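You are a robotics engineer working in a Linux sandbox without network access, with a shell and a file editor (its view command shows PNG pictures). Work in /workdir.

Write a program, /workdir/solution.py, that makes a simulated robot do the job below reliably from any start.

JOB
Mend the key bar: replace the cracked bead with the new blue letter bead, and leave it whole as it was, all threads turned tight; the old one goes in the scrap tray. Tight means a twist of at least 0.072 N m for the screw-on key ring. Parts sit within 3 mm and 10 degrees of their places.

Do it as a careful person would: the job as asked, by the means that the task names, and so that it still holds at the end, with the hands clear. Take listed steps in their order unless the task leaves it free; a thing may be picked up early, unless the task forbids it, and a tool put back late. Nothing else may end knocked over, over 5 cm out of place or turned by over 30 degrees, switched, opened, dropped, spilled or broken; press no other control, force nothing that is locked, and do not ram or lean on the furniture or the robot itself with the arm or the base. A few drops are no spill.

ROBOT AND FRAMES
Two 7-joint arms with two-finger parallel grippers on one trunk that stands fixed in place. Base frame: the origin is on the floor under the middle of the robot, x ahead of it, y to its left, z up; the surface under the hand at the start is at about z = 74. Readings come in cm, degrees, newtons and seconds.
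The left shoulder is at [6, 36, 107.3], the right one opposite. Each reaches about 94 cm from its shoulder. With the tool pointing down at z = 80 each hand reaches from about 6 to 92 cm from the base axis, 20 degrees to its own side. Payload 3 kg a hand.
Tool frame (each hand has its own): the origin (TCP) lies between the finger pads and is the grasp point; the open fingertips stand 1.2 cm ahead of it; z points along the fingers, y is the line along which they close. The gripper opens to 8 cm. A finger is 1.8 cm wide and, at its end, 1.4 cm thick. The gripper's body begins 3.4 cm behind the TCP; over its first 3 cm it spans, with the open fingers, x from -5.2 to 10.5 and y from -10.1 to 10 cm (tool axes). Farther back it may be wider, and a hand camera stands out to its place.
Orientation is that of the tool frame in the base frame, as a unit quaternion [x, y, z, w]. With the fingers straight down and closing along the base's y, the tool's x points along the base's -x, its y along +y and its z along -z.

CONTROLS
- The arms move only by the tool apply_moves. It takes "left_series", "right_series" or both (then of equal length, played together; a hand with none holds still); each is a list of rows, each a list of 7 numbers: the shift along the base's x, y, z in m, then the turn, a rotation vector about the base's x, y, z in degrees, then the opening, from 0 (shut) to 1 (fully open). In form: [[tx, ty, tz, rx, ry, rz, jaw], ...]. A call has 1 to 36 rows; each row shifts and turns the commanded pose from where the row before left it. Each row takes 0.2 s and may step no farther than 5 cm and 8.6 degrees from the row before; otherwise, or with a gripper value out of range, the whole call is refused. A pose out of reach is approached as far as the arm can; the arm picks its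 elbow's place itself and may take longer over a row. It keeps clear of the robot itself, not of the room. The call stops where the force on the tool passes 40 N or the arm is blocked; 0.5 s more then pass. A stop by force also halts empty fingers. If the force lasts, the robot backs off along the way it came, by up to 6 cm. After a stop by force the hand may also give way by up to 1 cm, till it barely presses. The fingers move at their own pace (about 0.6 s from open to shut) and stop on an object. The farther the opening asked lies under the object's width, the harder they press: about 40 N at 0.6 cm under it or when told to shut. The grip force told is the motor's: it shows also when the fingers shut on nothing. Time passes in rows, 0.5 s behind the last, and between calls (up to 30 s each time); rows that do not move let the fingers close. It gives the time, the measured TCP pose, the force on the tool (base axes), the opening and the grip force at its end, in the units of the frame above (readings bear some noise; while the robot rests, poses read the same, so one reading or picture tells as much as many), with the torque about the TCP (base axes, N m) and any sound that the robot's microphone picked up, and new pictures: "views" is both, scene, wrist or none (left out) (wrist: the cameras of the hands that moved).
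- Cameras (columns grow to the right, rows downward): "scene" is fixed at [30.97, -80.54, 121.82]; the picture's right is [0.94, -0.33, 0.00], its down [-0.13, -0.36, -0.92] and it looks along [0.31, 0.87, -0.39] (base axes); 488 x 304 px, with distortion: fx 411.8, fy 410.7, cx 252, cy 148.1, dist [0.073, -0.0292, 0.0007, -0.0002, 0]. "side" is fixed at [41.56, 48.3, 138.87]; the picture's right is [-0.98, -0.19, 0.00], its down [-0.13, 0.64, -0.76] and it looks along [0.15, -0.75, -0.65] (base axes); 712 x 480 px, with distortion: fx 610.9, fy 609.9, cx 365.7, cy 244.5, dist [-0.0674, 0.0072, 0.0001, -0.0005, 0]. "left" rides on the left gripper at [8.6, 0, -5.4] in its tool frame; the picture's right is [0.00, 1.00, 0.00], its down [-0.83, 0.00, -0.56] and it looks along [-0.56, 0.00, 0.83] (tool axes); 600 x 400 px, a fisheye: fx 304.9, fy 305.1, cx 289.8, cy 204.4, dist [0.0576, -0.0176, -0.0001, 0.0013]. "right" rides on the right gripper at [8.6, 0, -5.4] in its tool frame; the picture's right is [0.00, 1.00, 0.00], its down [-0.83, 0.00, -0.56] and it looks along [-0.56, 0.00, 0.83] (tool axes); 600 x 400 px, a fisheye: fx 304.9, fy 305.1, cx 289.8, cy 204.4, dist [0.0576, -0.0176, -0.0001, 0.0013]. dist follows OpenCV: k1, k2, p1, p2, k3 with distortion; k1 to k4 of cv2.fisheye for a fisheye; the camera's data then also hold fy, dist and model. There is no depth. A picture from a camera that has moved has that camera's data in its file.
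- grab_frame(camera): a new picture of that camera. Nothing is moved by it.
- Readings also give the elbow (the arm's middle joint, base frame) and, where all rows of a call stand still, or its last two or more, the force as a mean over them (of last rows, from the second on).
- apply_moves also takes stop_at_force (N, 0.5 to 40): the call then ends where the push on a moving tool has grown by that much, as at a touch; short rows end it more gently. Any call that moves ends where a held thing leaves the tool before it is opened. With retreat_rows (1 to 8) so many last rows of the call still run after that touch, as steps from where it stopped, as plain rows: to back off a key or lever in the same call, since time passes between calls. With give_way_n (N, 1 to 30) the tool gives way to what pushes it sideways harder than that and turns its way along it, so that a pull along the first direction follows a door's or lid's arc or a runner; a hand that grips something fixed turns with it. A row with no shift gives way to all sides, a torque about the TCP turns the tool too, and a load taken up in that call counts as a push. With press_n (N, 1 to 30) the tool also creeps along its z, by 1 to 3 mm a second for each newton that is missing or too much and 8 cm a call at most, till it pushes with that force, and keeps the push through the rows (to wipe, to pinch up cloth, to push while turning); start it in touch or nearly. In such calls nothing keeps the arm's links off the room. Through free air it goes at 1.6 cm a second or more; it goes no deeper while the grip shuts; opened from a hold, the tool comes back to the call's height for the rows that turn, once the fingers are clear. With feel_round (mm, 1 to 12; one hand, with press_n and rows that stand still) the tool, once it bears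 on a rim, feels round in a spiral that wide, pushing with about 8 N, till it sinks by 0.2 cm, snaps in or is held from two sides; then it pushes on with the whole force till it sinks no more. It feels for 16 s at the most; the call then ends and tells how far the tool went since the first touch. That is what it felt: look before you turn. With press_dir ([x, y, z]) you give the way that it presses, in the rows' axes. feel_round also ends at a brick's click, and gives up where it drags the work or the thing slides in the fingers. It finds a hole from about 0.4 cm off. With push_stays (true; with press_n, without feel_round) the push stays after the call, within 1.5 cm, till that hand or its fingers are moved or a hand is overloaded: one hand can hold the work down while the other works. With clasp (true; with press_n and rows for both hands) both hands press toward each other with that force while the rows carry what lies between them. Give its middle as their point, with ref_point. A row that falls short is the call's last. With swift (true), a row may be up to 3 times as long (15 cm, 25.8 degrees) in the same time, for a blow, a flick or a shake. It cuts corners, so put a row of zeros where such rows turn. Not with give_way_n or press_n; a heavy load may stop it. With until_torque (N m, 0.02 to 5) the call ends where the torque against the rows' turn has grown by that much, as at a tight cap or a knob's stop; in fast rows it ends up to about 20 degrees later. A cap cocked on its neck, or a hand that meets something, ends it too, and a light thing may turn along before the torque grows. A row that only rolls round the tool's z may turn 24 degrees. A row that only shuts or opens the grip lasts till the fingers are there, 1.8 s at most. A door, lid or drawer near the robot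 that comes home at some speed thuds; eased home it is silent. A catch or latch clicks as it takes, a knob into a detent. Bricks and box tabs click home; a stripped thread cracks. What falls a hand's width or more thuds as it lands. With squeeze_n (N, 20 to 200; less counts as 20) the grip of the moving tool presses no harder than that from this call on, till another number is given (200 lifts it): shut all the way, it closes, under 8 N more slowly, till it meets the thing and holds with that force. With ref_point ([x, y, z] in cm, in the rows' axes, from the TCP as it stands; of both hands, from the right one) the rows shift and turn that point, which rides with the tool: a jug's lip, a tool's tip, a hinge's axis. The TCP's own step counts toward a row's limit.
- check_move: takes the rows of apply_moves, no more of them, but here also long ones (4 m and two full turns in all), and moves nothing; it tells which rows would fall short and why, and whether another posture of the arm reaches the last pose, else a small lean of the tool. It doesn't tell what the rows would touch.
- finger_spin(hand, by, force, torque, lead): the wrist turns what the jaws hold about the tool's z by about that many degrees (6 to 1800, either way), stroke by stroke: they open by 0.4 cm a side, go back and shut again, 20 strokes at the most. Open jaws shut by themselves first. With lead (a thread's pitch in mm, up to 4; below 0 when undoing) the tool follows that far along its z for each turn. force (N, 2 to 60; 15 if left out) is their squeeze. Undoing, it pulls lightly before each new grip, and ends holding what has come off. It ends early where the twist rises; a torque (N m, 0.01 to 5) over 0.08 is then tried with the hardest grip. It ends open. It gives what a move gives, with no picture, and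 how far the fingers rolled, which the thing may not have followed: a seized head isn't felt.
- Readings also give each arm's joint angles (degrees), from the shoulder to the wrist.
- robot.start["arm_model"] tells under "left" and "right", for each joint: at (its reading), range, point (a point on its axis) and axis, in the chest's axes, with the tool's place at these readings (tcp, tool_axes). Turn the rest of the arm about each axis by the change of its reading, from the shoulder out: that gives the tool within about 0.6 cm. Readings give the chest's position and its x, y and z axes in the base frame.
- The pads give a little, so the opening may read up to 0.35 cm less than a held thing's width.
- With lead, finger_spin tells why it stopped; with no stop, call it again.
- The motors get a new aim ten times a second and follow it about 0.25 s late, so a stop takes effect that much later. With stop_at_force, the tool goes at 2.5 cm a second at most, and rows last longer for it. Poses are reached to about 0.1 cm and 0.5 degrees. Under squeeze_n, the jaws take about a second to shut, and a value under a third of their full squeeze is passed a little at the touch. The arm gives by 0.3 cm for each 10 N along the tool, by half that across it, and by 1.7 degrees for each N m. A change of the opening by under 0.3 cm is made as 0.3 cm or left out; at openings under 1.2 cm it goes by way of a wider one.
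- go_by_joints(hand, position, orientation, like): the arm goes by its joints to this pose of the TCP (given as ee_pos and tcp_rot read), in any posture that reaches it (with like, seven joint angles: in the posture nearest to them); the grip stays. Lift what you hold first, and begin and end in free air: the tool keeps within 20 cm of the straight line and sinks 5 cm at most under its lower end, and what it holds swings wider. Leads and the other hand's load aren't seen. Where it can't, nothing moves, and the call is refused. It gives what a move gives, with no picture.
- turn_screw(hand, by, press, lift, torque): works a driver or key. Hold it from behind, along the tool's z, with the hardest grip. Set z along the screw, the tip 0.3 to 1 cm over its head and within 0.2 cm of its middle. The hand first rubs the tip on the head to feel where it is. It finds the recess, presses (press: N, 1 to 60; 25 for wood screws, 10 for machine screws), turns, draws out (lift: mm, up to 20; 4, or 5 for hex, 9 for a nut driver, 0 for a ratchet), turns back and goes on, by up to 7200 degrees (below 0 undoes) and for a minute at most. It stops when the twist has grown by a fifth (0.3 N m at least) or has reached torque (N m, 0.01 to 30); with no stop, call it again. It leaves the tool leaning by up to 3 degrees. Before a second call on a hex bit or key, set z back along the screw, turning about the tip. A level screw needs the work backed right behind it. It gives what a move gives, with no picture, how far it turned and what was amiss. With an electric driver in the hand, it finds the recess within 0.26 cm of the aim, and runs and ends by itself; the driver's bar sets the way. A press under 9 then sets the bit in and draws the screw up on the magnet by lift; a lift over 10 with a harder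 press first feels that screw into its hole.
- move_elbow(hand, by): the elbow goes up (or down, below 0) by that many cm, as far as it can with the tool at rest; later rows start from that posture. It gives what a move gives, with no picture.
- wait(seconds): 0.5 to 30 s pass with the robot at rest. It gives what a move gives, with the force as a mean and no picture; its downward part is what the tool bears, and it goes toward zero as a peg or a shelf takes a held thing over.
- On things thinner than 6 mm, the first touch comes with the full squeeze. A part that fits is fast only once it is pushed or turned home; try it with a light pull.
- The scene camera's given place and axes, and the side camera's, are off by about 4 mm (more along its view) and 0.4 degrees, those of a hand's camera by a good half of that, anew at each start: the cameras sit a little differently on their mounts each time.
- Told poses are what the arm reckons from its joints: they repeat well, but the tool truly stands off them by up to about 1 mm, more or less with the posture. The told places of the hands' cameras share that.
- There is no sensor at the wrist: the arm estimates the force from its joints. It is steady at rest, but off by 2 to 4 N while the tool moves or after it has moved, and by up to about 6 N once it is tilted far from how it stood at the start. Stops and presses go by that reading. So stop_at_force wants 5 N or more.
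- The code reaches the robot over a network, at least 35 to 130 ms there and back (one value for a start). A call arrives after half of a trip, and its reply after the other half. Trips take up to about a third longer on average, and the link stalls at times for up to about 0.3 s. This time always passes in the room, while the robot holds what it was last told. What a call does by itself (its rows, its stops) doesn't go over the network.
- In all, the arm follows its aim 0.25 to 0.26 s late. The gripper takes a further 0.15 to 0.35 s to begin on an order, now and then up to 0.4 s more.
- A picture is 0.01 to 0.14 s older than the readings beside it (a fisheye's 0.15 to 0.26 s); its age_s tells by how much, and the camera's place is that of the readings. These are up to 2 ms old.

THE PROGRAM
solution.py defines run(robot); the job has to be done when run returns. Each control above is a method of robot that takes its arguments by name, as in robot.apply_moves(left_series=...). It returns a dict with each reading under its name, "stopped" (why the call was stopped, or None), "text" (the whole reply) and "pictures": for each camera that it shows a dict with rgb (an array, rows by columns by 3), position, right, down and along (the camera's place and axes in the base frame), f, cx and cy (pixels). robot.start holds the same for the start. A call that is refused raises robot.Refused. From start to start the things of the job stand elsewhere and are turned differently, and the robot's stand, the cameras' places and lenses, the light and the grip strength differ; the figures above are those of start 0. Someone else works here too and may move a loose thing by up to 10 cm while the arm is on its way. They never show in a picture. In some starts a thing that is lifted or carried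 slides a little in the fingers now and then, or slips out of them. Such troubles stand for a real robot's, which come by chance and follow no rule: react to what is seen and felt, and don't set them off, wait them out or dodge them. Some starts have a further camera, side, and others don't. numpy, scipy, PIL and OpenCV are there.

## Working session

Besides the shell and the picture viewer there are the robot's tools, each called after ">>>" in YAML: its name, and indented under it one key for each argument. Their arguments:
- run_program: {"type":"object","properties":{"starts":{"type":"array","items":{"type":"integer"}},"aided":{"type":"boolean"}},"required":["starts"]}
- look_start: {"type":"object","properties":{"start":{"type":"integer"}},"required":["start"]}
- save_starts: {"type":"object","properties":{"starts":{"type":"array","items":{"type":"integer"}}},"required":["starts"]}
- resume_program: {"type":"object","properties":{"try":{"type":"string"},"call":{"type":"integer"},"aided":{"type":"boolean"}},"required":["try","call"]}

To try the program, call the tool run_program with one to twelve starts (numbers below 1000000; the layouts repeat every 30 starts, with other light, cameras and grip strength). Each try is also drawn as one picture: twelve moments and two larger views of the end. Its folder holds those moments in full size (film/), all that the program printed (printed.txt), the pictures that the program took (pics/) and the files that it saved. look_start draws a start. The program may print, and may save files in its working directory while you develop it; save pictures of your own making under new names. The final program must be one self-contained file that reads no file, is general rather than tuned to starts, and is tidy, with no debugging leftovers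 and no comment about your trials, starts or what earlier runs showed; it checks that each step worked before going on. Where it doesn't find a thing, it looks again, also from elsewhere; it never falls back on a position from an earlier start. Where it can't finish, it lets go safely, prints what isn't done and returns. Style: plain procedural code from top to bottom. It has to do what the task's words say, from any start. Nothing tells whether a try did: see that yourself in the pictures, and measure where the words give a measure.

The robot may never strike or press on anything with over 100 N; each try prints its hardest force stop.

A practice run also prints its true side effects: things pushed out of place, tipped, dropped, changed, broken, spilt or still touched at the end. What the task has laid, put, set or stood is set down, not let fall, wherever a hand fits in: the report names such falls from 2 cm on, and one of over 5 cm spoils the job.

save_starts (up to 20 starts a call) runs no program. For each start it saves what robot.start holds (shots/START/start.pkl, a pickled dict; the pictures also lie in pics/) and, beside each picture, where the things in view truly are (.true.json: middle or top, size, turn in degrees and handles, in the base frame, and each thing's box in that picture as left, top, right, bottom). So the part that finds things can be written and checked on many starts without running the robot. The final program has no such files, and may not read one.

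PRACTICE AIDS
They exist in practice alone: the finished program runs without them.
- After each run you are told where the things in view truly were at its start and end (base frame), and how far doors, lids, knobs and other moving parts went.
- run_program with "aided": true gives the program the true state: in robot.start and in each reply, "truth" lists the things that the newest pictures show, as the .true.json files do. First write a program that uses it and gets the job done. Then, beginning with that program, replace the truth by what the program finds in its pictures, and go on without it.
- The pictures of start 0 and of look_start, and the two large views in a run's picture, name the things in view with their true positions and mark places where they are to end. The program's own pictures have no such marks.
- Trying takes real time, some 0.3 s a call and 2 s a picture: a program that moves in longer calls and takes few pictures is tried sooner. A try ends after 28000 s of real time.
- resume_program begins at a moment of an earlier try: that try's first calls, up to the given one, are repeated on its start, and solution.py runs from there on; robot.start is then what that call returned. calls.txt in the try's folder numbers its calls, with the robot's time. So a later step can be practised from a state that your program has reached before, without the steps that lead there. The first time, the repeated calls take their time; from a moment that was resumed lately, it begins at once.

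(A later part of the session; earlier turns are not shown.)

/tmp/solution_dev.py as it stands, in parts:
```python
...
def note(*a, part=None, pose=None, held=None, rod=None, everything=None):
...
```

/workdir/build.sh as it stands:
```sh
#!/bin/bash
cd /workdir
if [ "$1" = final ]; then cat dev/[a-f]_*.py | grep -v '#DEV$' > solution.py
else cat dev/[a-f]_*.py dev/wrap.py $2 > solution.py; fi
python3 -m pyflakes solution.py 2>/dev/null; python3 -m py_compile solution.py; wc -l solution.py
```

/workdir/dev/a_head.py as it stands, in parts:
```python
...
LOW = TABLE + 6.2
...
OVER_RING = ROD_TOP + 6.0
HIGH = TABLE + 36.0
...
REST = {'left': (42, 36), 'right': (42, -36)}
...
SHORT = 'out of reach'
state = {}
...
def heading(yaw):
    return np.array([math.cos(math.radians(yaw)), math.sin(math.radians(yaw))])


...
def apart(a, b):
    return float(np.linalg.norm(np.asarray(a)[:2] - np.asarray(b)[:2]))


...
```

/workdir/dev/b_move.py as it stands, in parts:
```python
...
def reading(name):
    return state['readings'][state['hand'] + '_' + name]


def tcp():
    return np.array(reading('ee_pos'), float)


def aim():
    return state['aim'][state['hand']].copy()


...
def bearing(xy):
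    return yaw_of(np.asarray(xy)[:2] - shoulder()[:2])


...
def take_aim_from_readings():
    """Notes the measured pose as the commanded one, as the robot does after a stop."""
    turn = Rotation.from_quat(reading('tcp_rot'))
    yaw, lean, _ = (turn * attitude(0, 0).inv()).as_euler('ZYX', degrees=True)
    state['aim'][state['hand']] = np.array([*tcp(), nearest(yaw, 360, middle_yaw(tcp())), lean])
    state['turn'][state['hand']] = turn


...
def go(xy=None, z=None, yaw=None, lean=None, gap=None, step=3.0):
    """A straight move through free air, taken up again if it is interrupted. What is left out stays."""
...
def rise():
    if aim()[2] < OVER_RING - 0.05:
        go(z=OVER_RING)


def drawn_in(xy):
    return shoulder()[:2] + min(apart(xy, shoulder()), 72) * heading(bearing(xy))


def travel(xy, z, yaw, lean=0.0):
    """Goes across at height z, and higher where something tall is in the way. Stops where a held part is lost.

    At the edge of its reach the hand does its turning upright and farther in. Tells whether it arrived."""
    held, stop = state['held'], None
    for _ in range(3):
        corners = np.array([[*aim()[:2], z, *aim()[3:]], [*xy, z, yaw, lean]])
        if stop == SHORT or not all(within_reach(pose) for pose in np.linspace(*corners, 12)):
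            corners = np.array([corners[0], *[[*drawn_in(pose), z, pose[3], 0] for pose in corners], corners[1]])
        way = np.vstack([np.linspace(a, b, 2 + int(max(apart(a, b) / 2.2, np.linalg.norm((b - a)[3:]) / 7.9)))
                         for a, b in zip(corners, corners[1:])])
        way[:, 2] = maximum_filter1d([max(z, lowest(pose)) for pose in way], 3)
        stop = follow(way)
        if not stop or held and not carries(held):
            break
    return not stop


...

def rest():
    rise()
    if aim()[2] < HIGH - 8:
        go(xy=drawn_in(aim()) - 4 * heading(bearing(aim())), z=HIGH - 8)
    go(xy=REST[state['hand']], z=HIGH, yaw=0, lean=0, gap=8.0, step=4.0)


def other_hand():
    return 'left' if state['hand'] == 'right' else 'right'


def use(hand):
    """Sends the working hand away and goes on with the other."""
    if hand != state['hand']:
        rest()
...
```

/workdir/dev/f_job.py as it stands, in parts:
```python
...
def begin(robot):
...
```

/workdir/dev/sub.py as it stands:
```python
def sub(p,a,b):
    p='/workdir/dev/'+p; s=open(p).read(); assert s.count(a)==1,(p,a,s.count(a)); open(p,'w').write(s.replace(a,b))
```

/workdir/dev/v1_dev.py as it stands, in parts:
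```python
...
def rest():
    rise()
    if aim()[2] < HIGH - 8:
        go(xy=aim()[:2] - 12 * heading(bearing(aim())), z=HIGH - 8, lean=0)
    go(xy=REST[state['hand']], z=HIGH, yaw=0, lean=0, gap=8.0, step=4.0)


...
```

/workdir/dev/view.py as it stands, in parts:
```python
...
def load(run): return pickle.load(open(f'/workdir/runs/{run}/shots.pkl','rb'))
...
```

```bash
cd /workdir && N=9 python3 dig.py 058 | cut -c1-170; awk '$1>=245' runs/058_start311/log.txt | grep -v " side \|^ " | cut -c1-170
```

```text
058_start186  off2160 spin12@125 spin13@113 pr89/1.4 END b-90 f-90 l-90 l-90 l-90 l-1 l-91 s-90 s-97 773s | The key bar is mended.
     [226s#181] nochoice 0 30 15435
     [288s#231] choice 0 5.0 [ 84.2 0.89 76.01 -50. -30. ] 2.1 0.6
     [333s#262] choice 1 2.7 [ 90.26 -15.83 75.73 -2.21 -28. ] 3.0 [0. 0. 1.17] 0.1
058_start311  off2160 END b-87 f-87 l-87 l-87 l-87 420s | Stopped: the new bead is not to be found. Not done: thread the new bead; put the red bead back; put the star bea
     [270s#212] nochoice 0 12 4158
     [292s#229] choice 0 5.2 [ 86.67 -0.37 75.75 -217.73 41. ] 3.0 [0. 0. 1.39] 0.0
     [331s#253] SHORT rm can: row 6 (row 6: joint 5, 6 at its end (1 is at the shoulder); short by 0.5 cm and 4.0 degrees) [55.91, 16.09, 103.62] 
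     [339s#254] SHORT arm can: row 28 (row 28: joint 1 at its end (1 is at the shoulder); short by 2.2 cm and 0.0 degrees) [61.16, 5.19, 92.69] [ 
     [340s#255] SHORT arm can: row 4 (row 4: joint 1 at its end (1 is at the shoulder); short by 2.0 cm and 0.0 degrees) [61.17, 5.15, 92.74] [61.
     [342s#256] SHORT arm can: row 4 (row 4: joint 1 at its end (1 is at the shoulder); short by 1.9 cm and 0.0 degrees) [61.23, 5.24, 92.62] [61.
     [343s#258] SHORT arm can: row 1 (row 1: joint 1 at its end (1 is at the shoulder); short by 2.3 cm and 0.0 degrees) [61.22, 5.23, 92.62] [61.
     [346s#260] STOP the arm was blocked; the commanded pose [62.12, 4.14, 92.37] [1.5, 2.8, 1.5]
     [347s#261] SHORT arm can: row 1 (row 1: joint 1 at its end (1 is at the shoulder); short by 0.2 cm and 7.0 degrees) [62.12, 4.15, 92.37] [62.
058_start314  off2160 spin12@115 spin13@100 pr89/1.38 ps73/2.3 pr100/1.38 END b-91 f-86 l-86 l-86 l-86 l-90 l-90 s-94 s-91 722s | The key bar is mended.
     [262s#213] choice 0 4.6 [ 82.85 2.72 75.73 53.27 -28. ] 3.0 [-0.5 0. 1.43] 0.4
058_start316  off2160 spin12@108 spin13@99 pr89/1.38 END b-91 f-91 l-91 l-91 l-91 l-1 l-90 s-91 s-93 798s | The key bar is mended.
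     [276s#212] nochoice 0 7 20
     [293s#222] gripped new 0.0 25.1 -0.03 HELD [ 6. -2.71 -1.42] yaw68.0 tilt90
     [293s#223] LOST new [74.2 -4.09 75.42] HELD [ 6. -2.71 -1.42] yaw68.0 tilt90
058_start319  off2160 spin12@115 spin13@104 pr89/1.4 END b-89 f-87 l-87 l-87 l-87 l180 l-90 s-87 s-88 670s | The key bar is mended.
     [351s#301] gripped star 0.0 20.4 -0.01 HELD [-5.3 6.34 -1.35] yaw-90.0 tilt0
     [351s#302] LOST star [55.6 3.96 75.35] HELD [-5.3 6.34 -1.35] yaw-90.0 tilt0
058_start322  off2160 spin12@112 spin13@102 pr90/1.38 END b-91 f-90 l-90 l-90 l-90 l-90 l-90 s-91 s-93 751s | The key bar is mended.
     [281s#224] LOST new [57.62 -4.02 83.9 ] HELD [ 5.88 -2.48 -3. ] yaw-86.0 tilt0
     [293s#237] nochoice 0 7 16
058_start327  off2160 spin12@124 spin13@104 pr86/1.39 ps79/2.27 pr100/1.39 END b-91 f-89 l-89 l-89 l-90 l0 l-89 s-94 s-87 733s | The key bar is mended.
058_start333  off2160 spin12@122 spin13@103 pr90/1.39 END b-91 f-90 l-90 l-90 l-90 l91 l0 s-85 s-90 751s | The key bar is mended.
     [268s#208] nochoice 0 12 4158
     [292s#224] fit new [88.28 -7.82 73.47 70.76] 1.4 ERR [ 0.38 -0.22 -0.53 0.76] tilt0
     [292s#224] nochoice 0 30 4158
     [292s#224] nochoice 0 60 19278
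     [309s#232] nochoice 0 30 4158
     [309s#233] choice 0 3.0 [ 88.05 -10.04 75.71 12.31 -24. ] 8.0 [0. 2.5 1.11] 0.0
058_start336  off2160 spin12@110 spin13@102 pr89/1.38 END b-90 f-89 l-89 l-89 l-89 l0 l-90 s-88 s-88 766s | The key bar is mended.
     [236s#195] nochoice 0 30 15435
     [298s#244] choice 0 5.0 [ 84.58 1.26 76.01 -50. -30. ] 2.1 0.6
058_start342  off2160 spin12@108 spin13@98 pr90/1.38 END b-89 f-88 l-88 l-88 l-88 l1 l-89 s-89 s-91 680s | The key bar is mended.
058_start344  off2160 spin12@113 spin13@103 pr90/1.4 END b-89 f-85 l-85 l-85 l-85 l-89 l-91 s-94 s-89 741s | The key bar is mended.
     [17s#14] SHORT arm can: row 7 (row 7: the arm is stretched; short by 1.9 cm and 0.0 degrees) [65.86, 12.08, 109.99] [ 66. -12. 110. 0. 0.]
     [258s#192] setting cracked 2.86 [-2.3, 0.2, -1.6] HELD [ 2.43 2.03 -4.46] yaw-9.0 tilt180
     [258s#193] LOST cracked [71.17 18.57 78.86] HELD [ 2.43 2.03 -4.46] yaw-9.0 tilt180
     [299s#229] choice 0 3.3 [ 83.06 3.18 75.73 53.3 -28. ] 3.0 [0. 0. 1.17] 0.4
058_start345  off2160 spin12@124 spin13@105 pr86/1.38 END f-90 l-90 l-90 l-90 l-91 l-89 s-94 s-87 670s | The key bar is mended.
     [258s#208] rod [ 63.47 -16.7 ] ERR [-0.03 -0.2 ] yaw-86.0 tilt0
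246 #190 setting cracked -0.03 [-0.1, 0.8, 2.6]  HELD [ 0.17  0.02 -1.52] yaw180.0 tilt10
254 #198 fit cracked [71.68 13.59 74.18 -0.84] 1.0  ERR [ 0.08 -0.01 -0.22 -0.84] tilt0
258 #200 tray [71.46 13.62 74.4  90.  ] 0.78
265 #206 rod [73.57 -6.54]  ERR [ 0.07 -0.04] yaw-87.0 tilt0
270 #212 fit new [ 87.28  -0.61  73.7  131.05] 1.5  ERR [ 0.18  0.19 -0.3   0.05] tilt0
270 #212 letters new [ 0.11 -0.98 -0.57 -0.79 -0.45  0.08]
270 #212 nochoice 0 12 4158
283 #222 lens [185.58 172.   194.28] [ 0.01 -0.34  0.03]
292 #228 fit new [ 87.39  -0.93  73.41 132.27] 0.7  ERR [ 0.29 -0.13 -0.59  1.27] tilt0
292 #228 letters new [ 0.13 -0.75 -0.89 -0.73 -0.96  0.1 ]
292 #229 choice 0 5.2 [  86.67   -0.37   75.75 -217.73   41.  ] 3.0 [0.   0.   1.39] 0.0
314 #242 gripped new 1.34 27.8 -0.05  HELD [ 0.6  -0.38 -1.7 ] yaw-126.0 tilt1
314 #243 choice 0 0.0 [  63.07    9.46   75.75 -217.73   41.  ] 2.84 0.0
324 #247 setting new -0.06 [-2.8, -0.3, 3.0]  HELD [ 0.57 -0.4  -1.69] yaw-126.0 tilt1
326 #250 released new  HELD [ 0.57 -0.4  -1.69] yaw-126.0 tilt0
331 #253 SHORT rm can: row 6 (row 6: joint 5, 6 at its end (1 is at the shoulder); short by 0.5 cm and 4.0 degrees) [55.91, 16.09, 103.62] [  59.44   11.15  102.   -217.7
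339 #254 SHORT arm can: row 28 (row 28: joint 1 at its end (1 is at the shoulder); short by 2.2 cm and 0.0 degrees) [61.16, 5.19, 92.69] [ 42. -36. 110.   0.   0.]
340 #255 SHORT arm can: row 4 (row 4: joint 1 at its end (1 is at the shoulder); short by 2.0 cm and 0.0 degrees) [61.17, 5.15, 92.74] [61.16  5.19 92.69  0.11 -0.23]
342 #256 SHORT arm can: row 4 (row 4: joint 1 at its end (1 is at the shoulder); short by 1.9 cm and 0.0 degrees) [61.23, 5.24, 92.62] [61.17  5.15 92.74 -0.23  0.23]
343 #258 SHORT arm can: row 1 (row 1: joint 1 at its end (1 is at the shoulder); short by 2.3 cm and 0.0 degrees) [61.22, 5.23, 92.62] [61.23  5.24 92.62  0.    0.  ]
346 #260 STOP stopped in row 8 (right hand): the arm was blocked; the commanded pose  [62.12, 4.14, 92.37] [1.5, 2.8, 1.5]
347 #261 SHORT arm can: row 1 (row 1: joint 1 at its end (1 is at the shoulder); short by 0.2 cm and 7.0 degrees) [62.12, 4.15, 92.37] [62.12  4.14 92.37 39.55  4.21]
347 #262 fit new [  63.72    9.18   73.74 -212.12] 1.2  ERR [ 0.12  0.08 -0.26  3.88] tilt0
347 #262 letters new [ 0.12 -0.91 -0.59 -0.91 -0.58  0.12]
347 #268 nochoice 6 2.5 18
351 #270 SHORT arm can: row 1 (row 1: joint 1 at its end (1 is at the shoulder); short by 2.4 cm and 0.0 degrees) [62.12, 4.15, 92.37] [62.12  4.15 92.37 39.55  4.21]
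352 #271 SHORT arm can: row 1 (row 1: joint 1 at its end (1 is at the shoulder); short by 2.4 cm and 0.0 degrees) [62.12, 4.15, 92.37] [62.12  4.15 92.37 39.55  4.21]
353 #272 SHORT arm can: row 1 (row 1: joint 1 at its end (1 is at the shoulder); short by 2.4 cm and 0.0 degrees) [62.12, 4.15, 92.37] [62.12  4.15 92.37 39.55  4.21]
354 #273 SHORT arm can: row 1 (row 1: joint 1 at its end (1 is at the shoulder); short by 0.0 cm and 8.0 degrees) [62.12, 4.15, 92.37] [62.12  4.15 92.37 39.55  4.21]
355 #274 SHORT arm can: row 1 (row 1: joint 1 at its end (1 is at the shoulder); short by 2.7 cm and 0.0 degrees) [62.12, 4.15, 92.37] [62.12  4.15 92.37 39.55  4.21]
356 #276 SHORT arm can: row 1 (row 1: joint 1 at its end (1 is at the shoulder); short by 0.0 cm and 7.0 degrees) [62.12, 4.15, 92.37] [62.12  4.15 92.37 39.55  4.21]
356 #277 fit new [  64.47   10.23   71.48 -218.39] 0.3  ERR [ 0.87  1.13 -2.52 -2.39] tilt0
358 #278 SHORT arm can: row 1 (row 1: joint 1 at its end (1 is at the shoulder); short by 0.3 cm and 0.0 degrees) [62.12, 4.15, 92.37] [62.12  4.15 92.37 39.55  4.21]
359 #279 SHORT arm can: row 1 (row 1: joint 1 at its end (1 is at the shoulder); short by 0.3 cm and 0.0 degrees) [62.12, 4.15, 92.37] [62.12  4.15 92.37 39.55  4.21]
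360 #280 SHORT arm can: row 1 (row 1: joint 1 at its end (1 is at the shoulder); short by 0.3 cm and 0.0 degrees) [62.12, 4.15, 92.37] [62.12  4.15 92.37 39.55  4.21]
360 #281 SHORT arm can: row 1 (row 1: joint 1 at its end (1 is at the shoulder); short by 0.0 cm and 8.0 degrees) [62.12, 4.15, 92.37] [62.12  4.15 92.37 39.55  4.21]
362 #282 SHORT arm can: row 1 (row 1: joint 1 at its end (1 is at the shoulder); short by 2.6 cm and 0.0 degrees) [62.12, 4.15, 92.37] [62.12  4.15 92.37 39.55  4.21]
363 #284 SHORT arm can: row 1 (row 1: joint 1 at its end (1 is at the shoulder); short by 0.0 cm and 7.0 degrees) [62.12, 4.15, 92.37] [62.12  4.15 92.37 39.55  4.21]
363 #285 fit new [  64.49   10.25   71.44 -218.16] 0.3  ERR [ 0.89  1.15 -2.56 -2.16] tilt0
364 #286 SHORT arm can: row 1 (row 1: joint 1 at its end (1 is at the shoulder); short by 0.3 cm and 0.0 degrees) [62.12, 4.15, 92.37] [62.12  4.15 92.37 39.55  4.21]
365 #287 SHORT arm can: row 1 (row 1: joint 1 at its end (1 is at the shoulder); short by 3.6 cm and 7.0 degrees) [62.12, 4.15, 92.37] [62.12  4.15 92.37 39.55  4.21]
367 #289 SHORT arm can: row 1 (row 1: joint 1 at its end (1 is at the shoulder); short by 3.7 cm and 8.0 degrees) [62.12, 4.15, 92.37] [62.12  4.15 92.37 39.55  4.21]
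368 #291 SHORT arm can: row 1 (row 1: joint 1 at its end (1 is at the shoulder); short by 3.9 cm and 4.0 degrees) [62.12, 4.15, 92.37] [62.12  4.15 92.37 39.55  4.21]
370 #293 SHORT arm can: row 1 (row 1: joint 1 at its end (1 is at the shoulder); short by 3.7 cm and 4.0 degrees) [62.12, 4.15, 92.37] [62.12  4.15 92.37 39.55  4.21]
371 #295 SHORT arm can: row 1 (row 1: joint 1 at its end (1 is at the shoulder); short by 0.3 cm and 0.0 degrees) [62.12, 4.15, 92.37] [62.12  4.15 92.37 39.55  4.21]
372 #296 SHORT arm can: row 1 (row 1: joint 1 at its end (1 is at the shoulder); short by 0.3 cm and 0.0 degrees) [62.12, 4.15, 92.37] [62.12  4.15 92.37 39.55  4.21]
373 #297 SHORT arm can: row 1 (row 1: joint 1 at its end (1 is at the shoulder); short by 0.3 cm and 0.0 degrees) [62.12, 4.15, 92.37] [62.12  4.15 92.37 39.55  4.21]
374 #298 SHORT arm can: row 1 (row 1: joint 1 at its end (1 is at the shoulder); short by 0.0 cm and 8.0 degrees) [62.12, 4.15, 92.37] [62.12  4.15 92.37 39.55  4.21]
375 #299 SHORT arm can: row 1 (row 1: joint 1 at its end (1 is at the shoulder); short by 2.5 cm and 0.0 degrees) [62.12, 4.15, 92.37] [62.12  4.15 92.37 39.55  4.21]
376 #301 SHORT arm can: row 1 (row 1: joint 1 at its end (1 is at the shoulder); short by 0.0 cm and 7.0 degrees) [62.12, 4.15, 92.37] [62.12  4.15 92.37 39.55  4.21]
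376 #302 fit new [  64.46   10.21   71.52 -218.07] 0.3  ERR [ 0.86  1.11 -2.48 -2.07] tilt0
378 #303 SHORT arm can: row 1 (row 1: joint 1 at its end (1 is at the shoulder); short by 0.3 cm and 0.0 degrees) [62.12, 4.15, 92.37] [62.12  4.15 92.37 39.55  4.21]
379 #304 SHORT arm can: row 1 (row 1: joint 1 at its end (1 is at the shoulder); short by 3.6 cm and 7.0 degrees) [62.12, 4.15, 92.37] [62.12  4.15 92.37 39.55  4.21]
380 #306 SHORT arm can: row 1 (row 1: joint 1 at its end (1 is at the shoulder); short by 3.7 cm and 8.0 degrees) [62.12, 4.15, 92.37] [62.12  4.15 92.37 39.55  4.21]
382 #308 SHORT arm can: row 1 (row 1: joint 1 at its end (1 is at the shoulder); short by 3.9 cm and 4.0 degrees) [62.12, 4.15, 92.37] [62.12  4.15 92.37 39.55  4.21]
383 #310 SHORT arm can: row 1 (row 1: joint 1 at its end (1 is at the shoulder); short by 3.7 cm and 4.0 degrees) [62.12, 4.15, 92.37] [62.12  4.15 92.37 39.55  4.21]
385 #312 SHORT arm can: row 1 (row 1: joint 1 at its end (1 is at the shoulder); short by 0.3 cm and 0.0 degrees) [62.12, 4.15, 92.37] [62.12  4.15 92.37 39.55  4.21]
386 #313 SHORT arm can: row 1 (row 1: joint 1 at its end (1 is at the shoulder); short by 0.3 cm and 0.0 degrees) [62.12, 4.15, 92.37] [62.12  4.15 92.37 39.55  4.21]
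386 #314 SHORT arm can: row 1 (row 1: joint 1 at its end (1 is at the shoulder); short by 0.3 cm and 0.0 degrees) [62.12, 4.15, 92.37] [62.12  4.15 92.37 39.55  4.21]
388 #315 SHORT arm can: row 1 (row 1: joint 1 at its end (1 is at the shoulder); short by 0.0 cm and 7.0 degrees) [62.12, 4.15, 92.37] [62.12  4.15 92.37 39.55  4.21]
388 #316 SHORT arm can: row 1 (row 1: joint 1 at its end (1 is at the shoulder); short by 2.5 cm and 0.0 degrees) [62.12, 4.15, 92.37] [62.12  4.15 92.37 39.55  4.21]
390 #318 SHORT arm can: row 1 (row 1: joint 1 at its end (1 is at the shoulder); short by 0.0 cm and 8.0 degrees) [62.12, 4.15, 92.37] [62.12  4.15 92.37 39.55  4.21]
390 #319 fit new [  64.5    10.27   71.39 -218.27] 0.3  ERR [ 0.9   1.17 -2.61 -2.27] tilt0
391 #320 SHORT arm can: row 1 (row 1: joint 1 at its end (1 is at the shoulder); short by 0.3 cm and 0.0 degrees) [62.12, 4.15, 92.37] [62.12  4.15 92.37 39.55  4.21]
392 #321 SHORT arm can: row 1 (row 1: joint 1 at its end (1 is at the shoulder); short by 3.7 cm and 5.0 degrees) [62.12, 4.15, 92.37] [62.12  4.15 92.37 39.55  4.21]
394 #323 SHORT arm can: row 1 (row 1: joint 1 at its end (1 is at the shoulder); short by 3.6 cm and 7.0 degrees) [62.12, 4.15, 92.37] [62.12  4.15 92.37 39.55  4.21]
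395 #325 SHORT arm can: row 1 (row 1: joint 1 at its end (1 is at the shoulder); short by 4.0 cm and 7.0 degrees) [62.12, 4.15, 92.37] [62.12  4.15 92.37 39.55  4.21]
397 #327 SHORT arm can: row 1 (row 1: joint 1 at its end (1 is at the shoulder); short by 3.9 cm and 5.0 degrees) [62.12, 4.15, 92.37] [62.12  4.15 92.37 39.55  4.21]
398 #329 SHORT arm can: row 1 (row 1: joint 1 at its end (1 is at the shoulder); short by 0.3 cm and 0.0 degrees) [62.12, 4.15, 92.37] [62.12  4.15 92.37 39.55  4.21]
399 #330 SHORT arm can: row 1 (row 1: joint 1 at its end (1 is at the shoulder); short by 0.3 cm and 0.0 degrees) [62.12, 4.15, 92.37] [62.12  4.15 92.37 39.55  4.21]
400 #331 SHORT arm can: row 1 (row 1: joint 1 at its end (1 is at the shoulder); short by 0.3 cm and 0.0 degrees) [62.12, 4.15, 92.37] [62.12  4.15 92.37 39.55  4.21]
401 #332 SHORT arm can: row 1 (row 1: joint 1 at its end (1 is at the shoulder); short by 0.0 cm and 8.0 degrees) [62.12, 4.15, 92.37] [62.12  4.15 92.37 39.55  4.21]
402 #333 SHORT arm can: row 1 (row 1: joint 1 at its end (1 is at the shoulder); short by 2.5 cm and 0.0 degrees) [62.12, 4.15, 92.37] [62.12  4.15 92.37 39.55  4.21]
403 #335 SHORT arm can: row 1 (row 1: joint 1 at its end (1 is at the shoulder); short by 0.0 cm and 5.0 degrees) [62.12, 4.15, 92.37] [62.12  4.15 92.37 39.55  4.21]
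403 #336 fit new [  64.46   10.22   71.48 -218.49] 0.3  ERR [ 0.86  1.12 -2.52 -2.49] tilt0
405 #337 SHORT arm can: row 1 (row 1: joint 1 at its end (1 is at the shoulder); short by 0.3 cm and 0.0 degrees) [62.12, 4.15, 92.37] [62.12  4.15 92.37 39.55  4.21]
406 #338 SHORT arm can: row 1 (row 1: joint 1 at its end (1 is at the shoulder); short by 3.7 cm and 4.0 degrees) [62.12, 4.15, 92.37] [62.12  4.15 92.37 39.55  4.21]
407 #340 SHORT arm can: row 1 (row 1: joint 1 at its end (1 is at the shoulder); short by 3.8 cm and 6.0 degrees) [62.12, 4.15, 92.37] [62.12  4.15 92.37 39.55  4.21]
409 #342 SHORT arm can: row 1 (row 1: joint 1 at its end (1 is at the shoulder); short by 3.7 cm and 3.0 degrees) [62.12, 4.15, 92.37] [62.12  4.15 92.37 39.55  4.21]
410 #344 SHORT arm can: row 1 (row 1: joint 1 at its end (1 is at the shoulder); short by 3.8 cm and 3.0 degrees) [62.12, 4.15, 92.37] [62.12  4.15 92.37 39.55  4.21]
410 #345 Traceback (most recent call last):
RuntimeError: the new bead is not to be found
412 #346 SHORT arm can: row 1 (row 1: joint 1 at its end (1 is at the shoulder); short by 0.3 cm and 0.0 degrees) [61.94, 4.22, 92.3] [62.12  4.15 92.37 39.55  4.21]
414 #347 SHORT arm can: row 1 (row 1: joint 1 at its end (1 is at the shoulder); short by 0.4 cm and 0.0 degrees) [61.94, 4.22, 92.3] [61.94  4.22 92.3  39.2   4.27]
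414 #348 SHORT arm can: row 1 (row 1: joint 1 at its end (1 is at the shoulder); short by 2.6 cm and 0.0 degrees) [61.94, 4.22, 92.3] [61.94  4.22 92.3  39.2   4.27]
416 #349 STOP stopped in row 3 (left hand): the force on the tool passed its limit a  [60.42, 0.83, 93.29] [-1.1, -0.3, 0.6]
417 #350 STOP stopped in row 3 (right hand): the force on the tool passed its limit   [58.82, -2.8, 94.32] [0.9, 0.4, 0.4]
420 #351 right [('bead b', -87.0, 0, 75.2), ('flower', -87.0, 0, 77.2), ('letter', -87.0, 0, 78.1), ('letter', -87.0, 0, 79.5), ('letter', -87.0, 0, 80.9)]
420 #351 scene [('bead b', -87.0, 0, 75.2), ('flower', -87.0, 0, 77.2), ('letter', -87.0, 0, 78.1), ('letter', -87.0, 0, 79.5), ('letter', -87.0, 0, 80.9)]
420 #351 END
```

```bash
cd /workdir && grep -h SHORT $(ls runs/0{37,41,44,45,48,53,54,58}_start*/log.txt | grep -v start311) | sed 's/.*can: //' | cut -c1-150 | sed 's/row [0-9]* //g' | head -30; python3 - <<'EOF'
exec(open('/workdir/dev/sub.py').read())
sub('b_move.py','''def rest():
    rise()
    if aim()[2] < HIGH - 8:
        go(xy=drawn_in(aim()) - 4 * heading(bearing(aim())), z=HIGH - 8)
    go(xy=REST[state['hand']], z=HIGH, yaw=0, lean=0, gap=8.0, step=4.0)
''','''def rest():
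    """Takes the hand up and to its own side; by its joints where the straight way falls short."""
    hand, robot = state['hand'], state['robot']
    rise()
    if aim()[2] < HIGH - 8:
        go(xy=drawn_in(aim()) - 4 * heading(bearing(aim())), z=HIGH - 8)
        go(lean=0)
    go(xy=REST[hand], z=HIGH, yaw=0, lean=0, gap=8.0, step=4.0)
    if apart(tcp(), REST[hand]) > 2:
        state['readings'].update(robot.go_by_joints(hand=hand, position=[*REST[hand], HIGH], orientation=[0, 1, 0, 0],
                                                    like=robot.start[hand + '_joint angles']))
        take_aim_from_readings()
        note('=== BY JOINTS', tcp(), reading('joint angles'))  #DEV
''')
EOF
python3 - <<'EOF'
import pickle
s=pickle.load(open('/workdir/shots/311/start.pkl','rb')); print([k for k in s if 'joint' in k], s['left_joint angles'], s['right_joint angles'], s['arm_model']['left']['range'])
EOF
cat > dev/x_rest.py <<'EOF'
def DEVRUN(robot):
    import pickle
    old = pickle.load(open('/workdir/shots/311/start.pkl', 'rb'))
    robot.start = {'arm_model': old['arm_model'], **robot.start}
    begin(robot); state['hand'] = 'left'; state['gap']['left'] = 3
    robot.start = {**robot.start, 'left_joint angles': old['left_joint angles']}
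    note(aim(), reading('joint angles'))
    here = aim()
    rest(); note('===', tcp(), reading('joint angles'))
    go(xy=here[:2], z=102, yaw=here[3]); go(z=OVER_RING, lean=here[4]); go(z=80)
    rise(); go(xy=drawn_in(aim()) - 4 * heading(bearing(aim())), z=HIGH - 8)
    rest(); note('===', tcp(), reading('joint angles'))
    go(xy=(60, 10), z=100, yaw=-90); note('===', tcp(), aim(), reading('joint angles'))
EOF
./build.sh dev dev/x_rest.py
```

```text
(row 7: joint 6 at its end (1 is at the shoulder); short by 0.5 cm and 0.0 degrees) [60.66, -1.21, 77.67] [ 60.64  -1.19  80.49 210.65  44.  ]
(row 2: joint 6 at its end (1 is at the shoulder); short by 0.5 cm and 0.0 degrees) [60.74, -1.19, 77.19] [ 60.66  -1.21  77.27 210.65  43.81]
(row 7: the arm is stretched; short by 1.8 cm and 0.0 degrees) [65.93, 12.14, 109.97] [ 66. -12. 110.   0.   0.]
(row 7: the arm is stretched; short by 1.9 cm and 0.0 degrees) [65.98, -12.02, 110.01] [ 66.  12. 110.   0.   0.]
(row 7: the arm is stretched; short by 1.9 cm and 0.0 degrees) [65.86, 12.08, 109.99] [ 66. -12. 110.   0.   0.]
['left_joint angles', 'right_joint angles'] [13.5, -10.6, 5.2, 128.1, 1.1, 62.5, 18.1] [9.0, -8.8, 5.0, 125.3, 0.9, 63.5, 13.5] [[-164.0, 164.0], [-99.0, 99.0], [-164.0, 164.0], [6.0, 174.0], [-164.0, 164.0], [-33.0, 179.0], [-209.0, 119.0]]
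1485 solution.py
```

>>> resume_program:
  try: "058_start311"
  call: 250
  aided: true

```text
start 311: the program ran to its end; ended at 358 s after 14 calls; force stops 0; side effects: none; picture: runs/059_start311/film.png
truly, at the start (base frame, cm): flower bead middle [73.5, -6.5, 77.6], turned -90.0 degrees; letter bead middle [73.5, -6.5, 78.8], turned -90.0 degrees; letter bead middle [73.5, -6.5, 80.2], turned -90.0 degrees; letter bead middle [73.5, -6.5, 81.6], turned -90.0 degrees; letter bead middle [87.1, -0.8, 74.7], turned -139.0 degrees; letter bead middle [73.5, -6.5, 84.4], turned -90.0 degrees; star bead middle [73.6, -6.5, 85.5], turned -90.0 degrees; screw-on key ring middle [73.5, -6.6, 88.0], turned -90.0 degrees; cracked bead middle [73.5, -6.5, 83.0], turned -90.0 degrees; scrap tray top [71.5, 13.5, 74.4], turned -90.0 degrees; spare bead middle [70.5, -19.6, 75.6], turned -89.0 degrees; spare bead middle [70.5, -28.8, 75.6], turned -86.0 degrees; felt bead board middle [70.5, -26.5, 74.5], turned -90.0 degrees; scrap tray middle [71.5, 13.5, 75.1], turned -90.0 degrees; capsule cup middle [60.5, -44.0, 75.3], turned -90.0 degrees; capsule cup middle [70.0, -44.0, 75.3], turned -90.0 degrees
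truly, at the end (base frame, cm): bead bar middle [73.5, -6.5, 81.0], turned -87.0 degrees; flower bead middle [73.5, -6.5, 77.6], turned -87.0 degrees; letter bead middle [73.5, -6.5, 78.8], turned -87.0 degrees; letter bead middle [73.5, -6.5, 80.2], turned -87.0 degrees; letter bead middle [73.5, -6.5, 81.6], turned -87.0 degrees; letter bead middle [63.6, 9.1, 74.7], turned -126.0 degrees; letter bead middle [61.6, -1.0, 74.7], turned -88.0 degrees; star bead middle [61.7, -12.0, 74.4], turned -87.0 degrees; screw-on key ring middle [65.9, 4.0, 76.0], turned -15.0 degrees; cracked bead middle [71.6, 13.6, 75.1], turned 180.0 degrees; scrap tray top [71.5, 13.5, 74.4], turned -90.0 degrees; scrap tray middle [71.5, 13.5, 75.1], turned -90.0 degrees; spare bead middle [70.5, -19.6, 75.6], turned -89.0 degrees; capsule cup middle [60.5, -44.0, 75.3], turned -90.0 degrees; capsule cup middle [59.5, -52.5, 75.3], turned -90.0 degrees
```

```bash
cd /workdir && cat $(ls -d runs/*_start311 | tail -1)/log.txt | cut -c1-220
```

```text
0 #0 [  63.04    9.5    75.69 -217.62   41.21] [-24.0, 59.3, 42.2, 105.9, -144.5, 11.2, -83.9]
330 #3 SHORT rm can: row 2 (row 2: joint 5, 6 at its end (1 is at the shoulder); short by 0.2 cm and 4.0 degrees) [59.28, 11.21, 101.83] [  59.41   11.18  102.   -217.62   41.21]
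332 #4 SHORT rm can: row 3 (row 3: joint 5, 6 at its end (1 is at the shoulder); short by 0.9 cm and 6.0 degrees) [58.03, 13.01, 102.27] [  59.28   11.21  101.83 -217.53   31.26]
336 #5 === BY JOINTS [ 42.    36.03 110.04] [-4.2, -35.4, 3.6, 147.9, 2.3, 67.2, -2.1]
336 #5 === [ 42.    36.03 110.04] [-4.2, -35.4, 3.6, 147.9, 2.3, 67.2, -2.1]
355 #11 === [ 41.96  35.96 109.94] [-134.2, 45.5, 141.4, 146.1, -27.2, 74.6, 24.9]
358 #12 === [60.04  9.91 99.88] [ 60.  10. 100. -90.   0.] [-101.4, -23.1, 122.5, 111.5, 22.3, 57.9, -79.0]
358 #12 right []
358 #12 scene []
358 #12 END
```

```bash
cd /workdir && python3 - <<'EOF'
s=open('dev/b_move.py').read()
a=s.index('def rest():'); b=s.index('def other_hand():')
s=s[:a]+s[b:]
new='''def rest():
    """Takes the hand up and to its own side; by its joints if it falls short or the arm has wound itself up."""
    hand, robot = state['hand'], state['robot']
    rise()
    if aim()[2] < HIGH - 8:
        go(xy=drawn_in(aim()) - 4 * heading(bearing(aim())), z=HIGH - 8)
    go(xy=REST[hand], z=HIGH, yaw=0, lean=0, step=4.0)
    note('rest', tcp(), reading('joint angles'))  #DEV
    posture = robot.start[hand + '_joint angles']
    if apart(tcp(), REST[hand]) > 2 or np.abs(np.subtract(reading('joint angles'), posture)).max() > 80:
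        state['readings'].update(robot.go_by_joints(hand=hand, position=[*REST[hand], HIGH], orientation=[0, 1, 0, 0], like=posture))
        take_aim_from_readings()
        note('=== BY JOINTS', tcp(), reading('joint angles'))  #DEV


'''
s=s.replace('def travel(xy, z, yaw, lean=0.0):',new+'def travel(xy, z, yaw, lean=0.0):')
open('dev/b_move.py','w').write(s)
exec(open('/workdir/dev/sub.py').read())
sub('b_move.py','''    held, stop = state['held'], None
    for _ in range(3):
        corners =''','''    held, stop = state['held'], None
    for attempt in range(3):
        if stop == SHORT and attempt == 2:
            rest()
            go(xy=drawn_in(xy), z=HIGH - 8)
        corners =''')
sub('b_move.py','''    At the edge of its reach the hand does its turning upright and farther in. Tells whether it arrived."""''',
'''    At the edge of its reach the hand does its turning upright and farther in; failing that, it sets out afresh.
    Tells whether it arrived."""''')
EOF
cat > dev/x_rest.py <<'EOF'
def DEVRUN(robot):
    import pickle
    old = pickle.load(open('/workdir/shots/311/start.pkl', 'rb'))
    robot.start = {'arm_model': old['arm_model'], **robot.start}
    begin(robot); state['hand'] = 'left'; state['gap']['left'] = 3
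    robot.start = {**robot.start, 'left_joint angles': old['left_joint angles']}
    state['rod'] = np.array([73.5, -6.5]); state['card'] = state['rod'] + (16, 0), heading(0)
    here = aim()
    note('===', travel((55, 16), OVER_RING + 9, -90), tcp(), aim(), reading('joint angles'))
    travel(here[:2], LOW, *here[3:]); note('===', tcp(), aim(), reading('joint angles'))
    rest(); note('===', tcp(), reading('joint angles'))
EOF
./build.sh dev dev/x_rest.py; grep -n "gap=8\|8.0" dev/[a-f]_*.py | cut -c1-160
```

```text
1487 solution.py
dev/b_move.py:108:    hand, rows = state['hand'], rows_along(way, step, 8.0)
dev/d_plan.py:82:                        for gap in ([8.0] if rake else [OPEN[shape], OPEN[shape] - 0.6])]
dev/f_job.py:300:        state['hand'], state['gap'][hand] = hand, 8.0
```

>>> resume_program:
  try: "058_start311"
  call: 250
  aided: true

```text
start 311: the program ran to its end; ended at 347 s after 8 calls; force stops 0; side effects: none; picture: runs/060_start311/film.png
truly, at the start (base frame, cm): flower bead middle [73.5, -6.5, 77.6], turned -90.0 degrees; letter bead middle [73.5, -6.5, 78.8], turned -90.0 degrees; letter bead middle [73.5, -6.5, 80.2], turned -90.0 degrees; letter bead middle [73.5, -6.5, 81.6], turned -90.0 degrees; letter bead middle [87.1, -0.8, 74.7], turned -139.0 degrees; letter bead middle [73.5, -6.5, 84.4], turned -90.0 degrees; star bead middle [73.6, -6.5, 85.5], turned -90.0 degrees; screw-on key ring middle [73.5, -6.6, 88.0], turned -90.0 degrees; cracked bead middle [73.5, -6.5, 83.0], turned -90.0 degrees; scrap tray top [71.5, 13.5, 74.4], turned -90.0 degrees; spare bead middle [70.5, -19.6, 75.6], turned -89.0 degrees; spare bead middle [70.5, -28.8, 75.6], turned -86.0 degrees; felt bead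 board middle [70.5, -26.5, 74.5], turned -90.0 degrees; scrap tray middle [71.5, 13.5, 75.1], turned -90.0 degrees; capsule cup middle [60.5, -44.0, 75.3], turned -90.0 degrees; capsule cup middle [70.0, -44.0, 75.3], turned -90.0 degrees
truly, at the end (base frame, cm): bead bar middle [73.5, -6.5, 81.0], turned -87.0 degrees; flower bead middle [73.5, -6.5, 77.6], turned -87.0 degrees; letter bead middle [73.5, -6.5, 78.8], turned -87.0 degrees; letter bead middle [73.5, -6.5, 80.2], turned -87.0 degrees; letter bead middle [73.5, -6.5, 81.6], turned -87.0 degrees; letter bead middle [63.6, 9.1, 74.7], turned -126.0 degrees; letter bead middle [61.6, -1.0, 74.7], turned -88.0 degrees; star bead middle [61.7, -12.0, 74.4], turned -87.0 degrees; screw-on key ring middle [65.9, 4.0, 76.0], turned -15.0 degrees; cracked bead middle [71.6, 13.6, 75.1], turned 180.0 degrees; scrap tray top [71.5, 13.5, 74.4], turned -90.0 degrees; capsule cup middle [60.5, -44.0, 75.3], turned -90.0 degrees; capsule cup middle [59.5, -52.5, 75.3], turned -90.0 degrees
```

```bash
cd /workdir && cat $(ls -d runs/*_start311 | tail -1)/log.txt | cut -c1-220
```

```text
332 #1 === True [ 55.1   16.07 101.67] [ 55.   16.  101.7 -90.    0. ] [-32.8, 0.7, 55.0, 126.5, -0.5, 52.9, -67.1]
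338 #2 === [63.1   9.46 80.54] [  63.04    9.49   80.5  -217.62   41.21] [-16.8, 47.9, 35.6, 106.3, -145.7, 4.1, -72.1]
342 #5 SHORT rm can: row 6 (row 6: joint 5, 6 at its end (1 is at the shoulder); short by 0.5 cm and 4.0 degrees) [55.84, 16.12, 103.63] [  59.41   11.17  102.   -217.62   41.21]
342 #5 rest [ 55.84  16.12 103.63] [88.5, 24.9, -72.8, 109.4, -163.7, -32.7, 17.3]
347 #6 === BY JOINTS [ 42.02  36.03 110.03] [-4.1, -35.2, 3.5, 147.7, 2.3, 67.3, -2.2]
347 #6 === [ 42.02  36.03 110.03] [-4.1, -35.2, 3.5, 147.7, 2.3, 67.3, -2.2]
347 #6 right [('bead b', -87.0, 0, 75.2), ('flower', -87.0, 0, 77.2), ('letter', -87.0, 0, 78.1), ('letter', -87.0, 0, 79.5), ('letter', -87.0, 0, 80.9)]
347 #6 scene [('bead b', -87.0, 0, 75.2), ('flower', -87.0, 0, 77.2), ('letter', -87.0, 0, 78.1), ('letter', -87.0, 0, 79.5), ('letter', -87.0, 0, 80.9)]
347 #6 END
```

```bash
cd /workdir && python3 - <<'EOF'
exec(open('/workdir/dev/sub.py').read())
sub('b_move.py','''heading(bearing(aim())), z=HIGH - 8)
    go(xy=REST''','''heading(bearing(aim())), z=HIGH - 8, lean=0)
    go(xy=REST''')
EOF
cat > dev/x_rest.py <<'EOF'
def DEVRUN(robot):
    import pickle
    old = pickle.load(open('/workdir/shots/311/start.pkl', 'rb'))
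    robot.start = {'arm_model': old['arm_model'], **robot.start}
    begin(robot); state['hand'] = 'left'; state['gap']['left'] = 3
    robot.start = {**robot.start, 'left_joint angles': old['left_joint angles'], 'right_joint angles': old['right_joint angles']}
    state['rod'] = np.array([73.5, -6.5]); state['card'] = state['rod'] + (16, 0), heading(0)
    rest()
    for hand, poses in (('left', [(86.7, -.4, -217.7, 41), (60, 9, -218, 47), (56, 2, -200, 44), (84, 8, -50, -30), (57, 4, -20, -38)]),
                        ('right', [(60.6, -1.2, 210, 44), (58, -18, 217, 47), (84, -16, 185, 41), (84, -16, 0, -28), (52, -14, 180, 48), (52, -14, 180, -38), (52, -14, 0, 44)])):
        state['hand'] = hand
        for x, y, yaw, lean in poses:
            go(xy=drawn_in((x, y)), z=HIGH - 8)
            ok = travel((x, y), LOW + 2, yaw, lean); note('===', hand, ok, tcp(), aim()[3:], reading('joint angles'))
            rest()
EOF
./build.sh dev dev/x_rest.py
```

```text
1491 solution.py
```

>>> resume_program:
  try: "058_start311"
  call: 250
  aided: true

```text
start 311: the program ran to its end; ended at 615 s after 82 calls; force stops 0; side effects: none; picture: runs/061_start311/film.png
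truly, at the start (base frame, cm): flower bead middle [73.5, -6.5, 77.6], turned -90.0 degrees; letter bead middle [73.5, -6.5, 78.8], turned -90.0 degrees; letter bead middle [73.5, -6.5, 80.2], turned -90.0 degrees; letter bead middle [73.5, -6.5, 81.6], turned -90.0 degrees; letter bead middle [87.1, -0.8, 74.7], turned -139.0 degrees; letter bead middle [73.5, -6.5, 84.4], turned -90.0 degrees; star bead middle [73.6, -6.5, 85.5], turned -90.0 degrees; screw-on key ring middle [73.5, -6.6, 88.0], turned -90.0 degrees; cracked bead middle [73.5, -6.5, 83.0], turned -90.0 degrees; scrap tray top [71.5, 13.5, 74.4], turned -90.0 degrees; spare bead middle [70.5, -19.6, 75.6], turned -89.0 degrees; spare bead middle [70.5, -28.8, 75.6], turned -86.0 degrees; felt bead board middle [70.5, -26.5, 74.5], turned -90.0 degrees; scrap tray middle [71.5, 13.5, 75.1], turned -90.0 degrees; capsule cup middle [60.5, -44.0, 75.3], turned -90.0 degrees; capsule cup middle [70.0, -44.0, 75.3], turned -90.0 degrees
truly, at the end (base frame, cm): bead bar middle [73.5, -6.5, 81.0], turned -87.0 degrees; flower bead middle [73.5, -6.5, 77.6], turned -87.0 degrees; letter bead middle [73.5, -6.5, 78.8], turned -87.0 degrees; letter bead middle [73.5, -6.5, 80.2], turned -87.0 degrees; letter bead middle [73.5, -6.5, 81.6], turned -87.0 degrees; letter bead middle [63.6, 9.1, 74.7], turned -126.0 degrees; letter bead middle [61.6, -1.0, 74.7], turned -88.0 degrees; star bead middle [61.7, -12.0, 74.4], turned -87.0 degrees; screw-on key ring middle [65.9, 4.0, 76.0], turned -15.0 degrees; cracked bead middle [71.6, 13.6, 75.1], turned 180.0 degrees; scrap tray top [71.5, 13.5, 74.4], turned -90.0 degrees; capsule cup middle [60.5, -44.0, 75.3], turned -90.0 degrees; capsule cup middle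 [59.5, -52.5, 75.3], turned -90.0 degrees
```

```bash
cd /workdir && cat $(ls -d runs/*_start311 | tail -1)/log.txt | sed 's/  */ /g' | cut -c1-170
```

```text
338 #3 rest [ 42.08 36.08 109.92] [-134.7, 45.3, 141.8, 146.3, -27.3, 74.1, 24.4]
343 #4 === BY JOINTS [ 42.01 36.04 110. ] [-4.4, -35.2, 3.7, 147.8, 2.6, 67.3, -2.5]
359 #7 === left True [86.69 -0.46 86.84] [-217.7 41. ] [-1.4, 78.7, 47.7, 53.4, -54.5, 24.6, -177.3]
368 #10 rest [ 41.95 35.93 110.01] [-57.7, -53.8, 46.5, 145.1, 36.0, 80.5, -32.3]
379 #12 SHORT rm can: row 35 (row 35: joint 3, 6 at its end (1 is at the shoulder); short by 0.1 cm and 6.0 degrees) [60.18, 8.81, 82.4] [ 60. 9. 102. 0. 0.]
383 #13 SHORT rm can: row 6 (row 6: joint 3, 6 at its end (1 is at the shoulder); short by 0.1 cm and 7.0 degrees) [60.12, 8.9, 82.16] [ 60.18 8.81 82.4 -203.01 42.99]
384 #14 SHORT rm can: row 1 (row 1: joint 3, 6 at its end (1 is at the shoulder); short by 2.2 cm and 0.0 degrees) [60.11, 8.89, 82.6] [ 60.12 8.9 82.16 -202.85 17.39]
384 #15 SHORT rm can: row 1 (row 1: joint 3, 6 at its end (1 is at the shoulder); short by 2.7 cm and 2.0 degrees) [60.04, 8.91, 82.74] [ 60.11 8.89 82.6 -202.85 17.28]
385 #16 SHORT rm can: row 2 (row 2: joint 5, 6 at its end (1 is at the shoulder); short by 0.8 cm and 4.0 degrees) [58.86, 10.57, 84.26] [ 60.04 8.91 82.74 -202.85 17.39]
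385 #16 rest [58.86 10.57 84.26] [-139.2, -42.5, 160.0, 90.8, -163.6, -32.9, 3.9]
391 #17 === BY JOINTS [ 41.99 35.97 110.02] [-4.4, -35.3, 4.0, 147.9, 2.5, 67.2, -2.0]
404 #20 === left True [59.97 9.06 82.18] [-218. 47.] [-37.2, 56.4, 55.7, 118.6, -149.0, 18.0, -83.5]
414 #23 rest [ 41.95 36.05 110.01] [-133.6, 46.3, 141.1, 146.3, -28.2, 74.6, 25.2]
419 #24 === BY JOINTS [ 42. 36.04 109.98] [-4.4, -35.2, 3.9, 147.9, 2.4, 67.2, -2.2]
429 #26 === left True [55.93 1.94 82.23] [-200. 44.] [8.2, 32.5, 23.8, 119.9, -135.7, 21.4, -45.2]
438 #29 rest [ 41.99 36.01 110.05] [-43.8, -44.4, 36.8, 146.2, 26.0, 74.0, -23.3]
446 #31 === left True [84.04 7.97 82.28] [-50. -30.] [-15.2, 78.0, 54.5, 65.8, -52.7, 35.3, -16.2]
451 #34 rest [ 42.03 35.92 110. ] [-124.0, 52.3, 134.8, 145.4, -35.0, 79.1, 31.5]
457 #35 === BY JOINTS [ 41.97 36.05 109.99] [-4.3, -35.2, 3.7, 147.8, 2.3, 67.4, -2.0]
464 #37 === left True [57.05 4.04 82.16] [-20. -38.] [79.2, 52.3, -57.4, 126.8, -49.6, -31.9, 83.2]
471 #40 rest [ 42.11 35.87 109.97] [5.4, -35.0, -4.6, 147.7, -2.7, 67.2, 2.6]
482 #42 === right True [60.65 -1.19 82.19] [210. 44.] [4.8, 39.8, 24.4, 107.9, -144.3, 11.6, -49.7]
492 #45 rest [ 42.02 -35.99 110.05] [-133.3, 46.2, 140.9, 146.1, -28.0, 74.8, 25.5]
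498 #46 === BY JOINTS [ 42.01 -35.98 110.04] [2.4, -35.1, -2.2, 147.7, -1.2, 67.4, 1.1]
511 #49 === right True [ 57.97 -18.02 82.24] [217. 47.] [-54.6, 58.4, 59.7, 126.7, -153.0, 16.1, -90.1]
521 #52 rest [ 42.03 -36.01 109.99] [-133.1, 46.4, 140.7, 146.3, -28.5, 74.6, 25.5]
526 #53 === BY JOINTS [ 42.02 -36.02 110.03] [2.3, -35.0, -2.2, 147.7, -1.2, 67.4, 1.2]
537 #55 === right True [ 83.93 -16.07 84.96] [185. 41.] [2.7, 53.8, 9.7, 82.0, -66.0, 8.6, -117.2]
545 #58 rest [ 41.97 -36.01 109.98] [-39.3, -43.0, 33.7, 147.0, 23.2, 71.9, -21.1]
551 #60 === right True [ 84.01 -15.99 82.68] [ 0. -28.] [-6.7, 59.9, 28.1, 76.3, -59.5, 29.8, 50.7]
557 #63 rest [ 41.93 -35.97 109.98] [-40.4, -43.7, 34.4, 147.1, 24.2, 72.1, -22.1]
566 #65 === right True [ 51.88 -13.92 82.38] [180. 48.] [-83.8, -56.7, 118.2, 150.2, -11.9, -32.9, -106.0]
567 #66 SHORT arm can: row 1 (row 1: joint 6 at its end (1 is at the shoulder); short by 2.4 cm and 2.0 degrees) [51.88, -13.92, 82.37] [ 52. -14. 82.2 180. 48. ]
574 #68 rest [ 41.93 -35.99 110.03] [-134.8, 45.7, 142.0, 146.4, -27.1, 74.2, 24.7]
580 #69 === BY JOINTS [ 42. -36.02 110.04] [2.3, -35.2, -2.1, 147.8, -1.2, 67.2, 1.2]
589 #71 === right True [ 52. -14.08 82.23] [180. -38.] [-31.3, 59.4, 60.3, 104.3, -31.2, 81.7, -135.3]
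597 #74 rest [ 42.04 -36.02 109.92] [-133.9, 45.7, 141.3, 146.2, -27.8, 74.5, 25.0]
603 #75 === BY JOINTS [ 42.02 -35.97 110.03] [2.1, -35.2, -1.9, 147.8, -1.1, 67.2, 1.0]
609 #77 === right True [ 51.99 -14.01 82.19] [ 0. 44.] [5.9, 40.5, 16.3, 100.1, 4.9, 82.2, 19.8]
614 #80 rest [ 41.93 -36.01 110.01] [-2.0, -35.2, 1.6, 147.8, 1.2, 67.5, -1.3]
614 #80 right [('bead b', -87.0, 0, 75.2), ('flower', -87.0, 0, 77.2), ('letter', -87.0, 0, 78.1), ('letter', -87.0, 0, 79.5), ('letter', -87.0, 0, 80.9)]
614 #80 scene [('bead b', -87.0, 0, 75.2), ('flower', -87.0, 0, 77.2), ('letter', -87.0, 0, 78.1), ('letter', -87.0, 0, 79.5), ('letter', -87.0, 0, 80.9)]
614 #80 END
```

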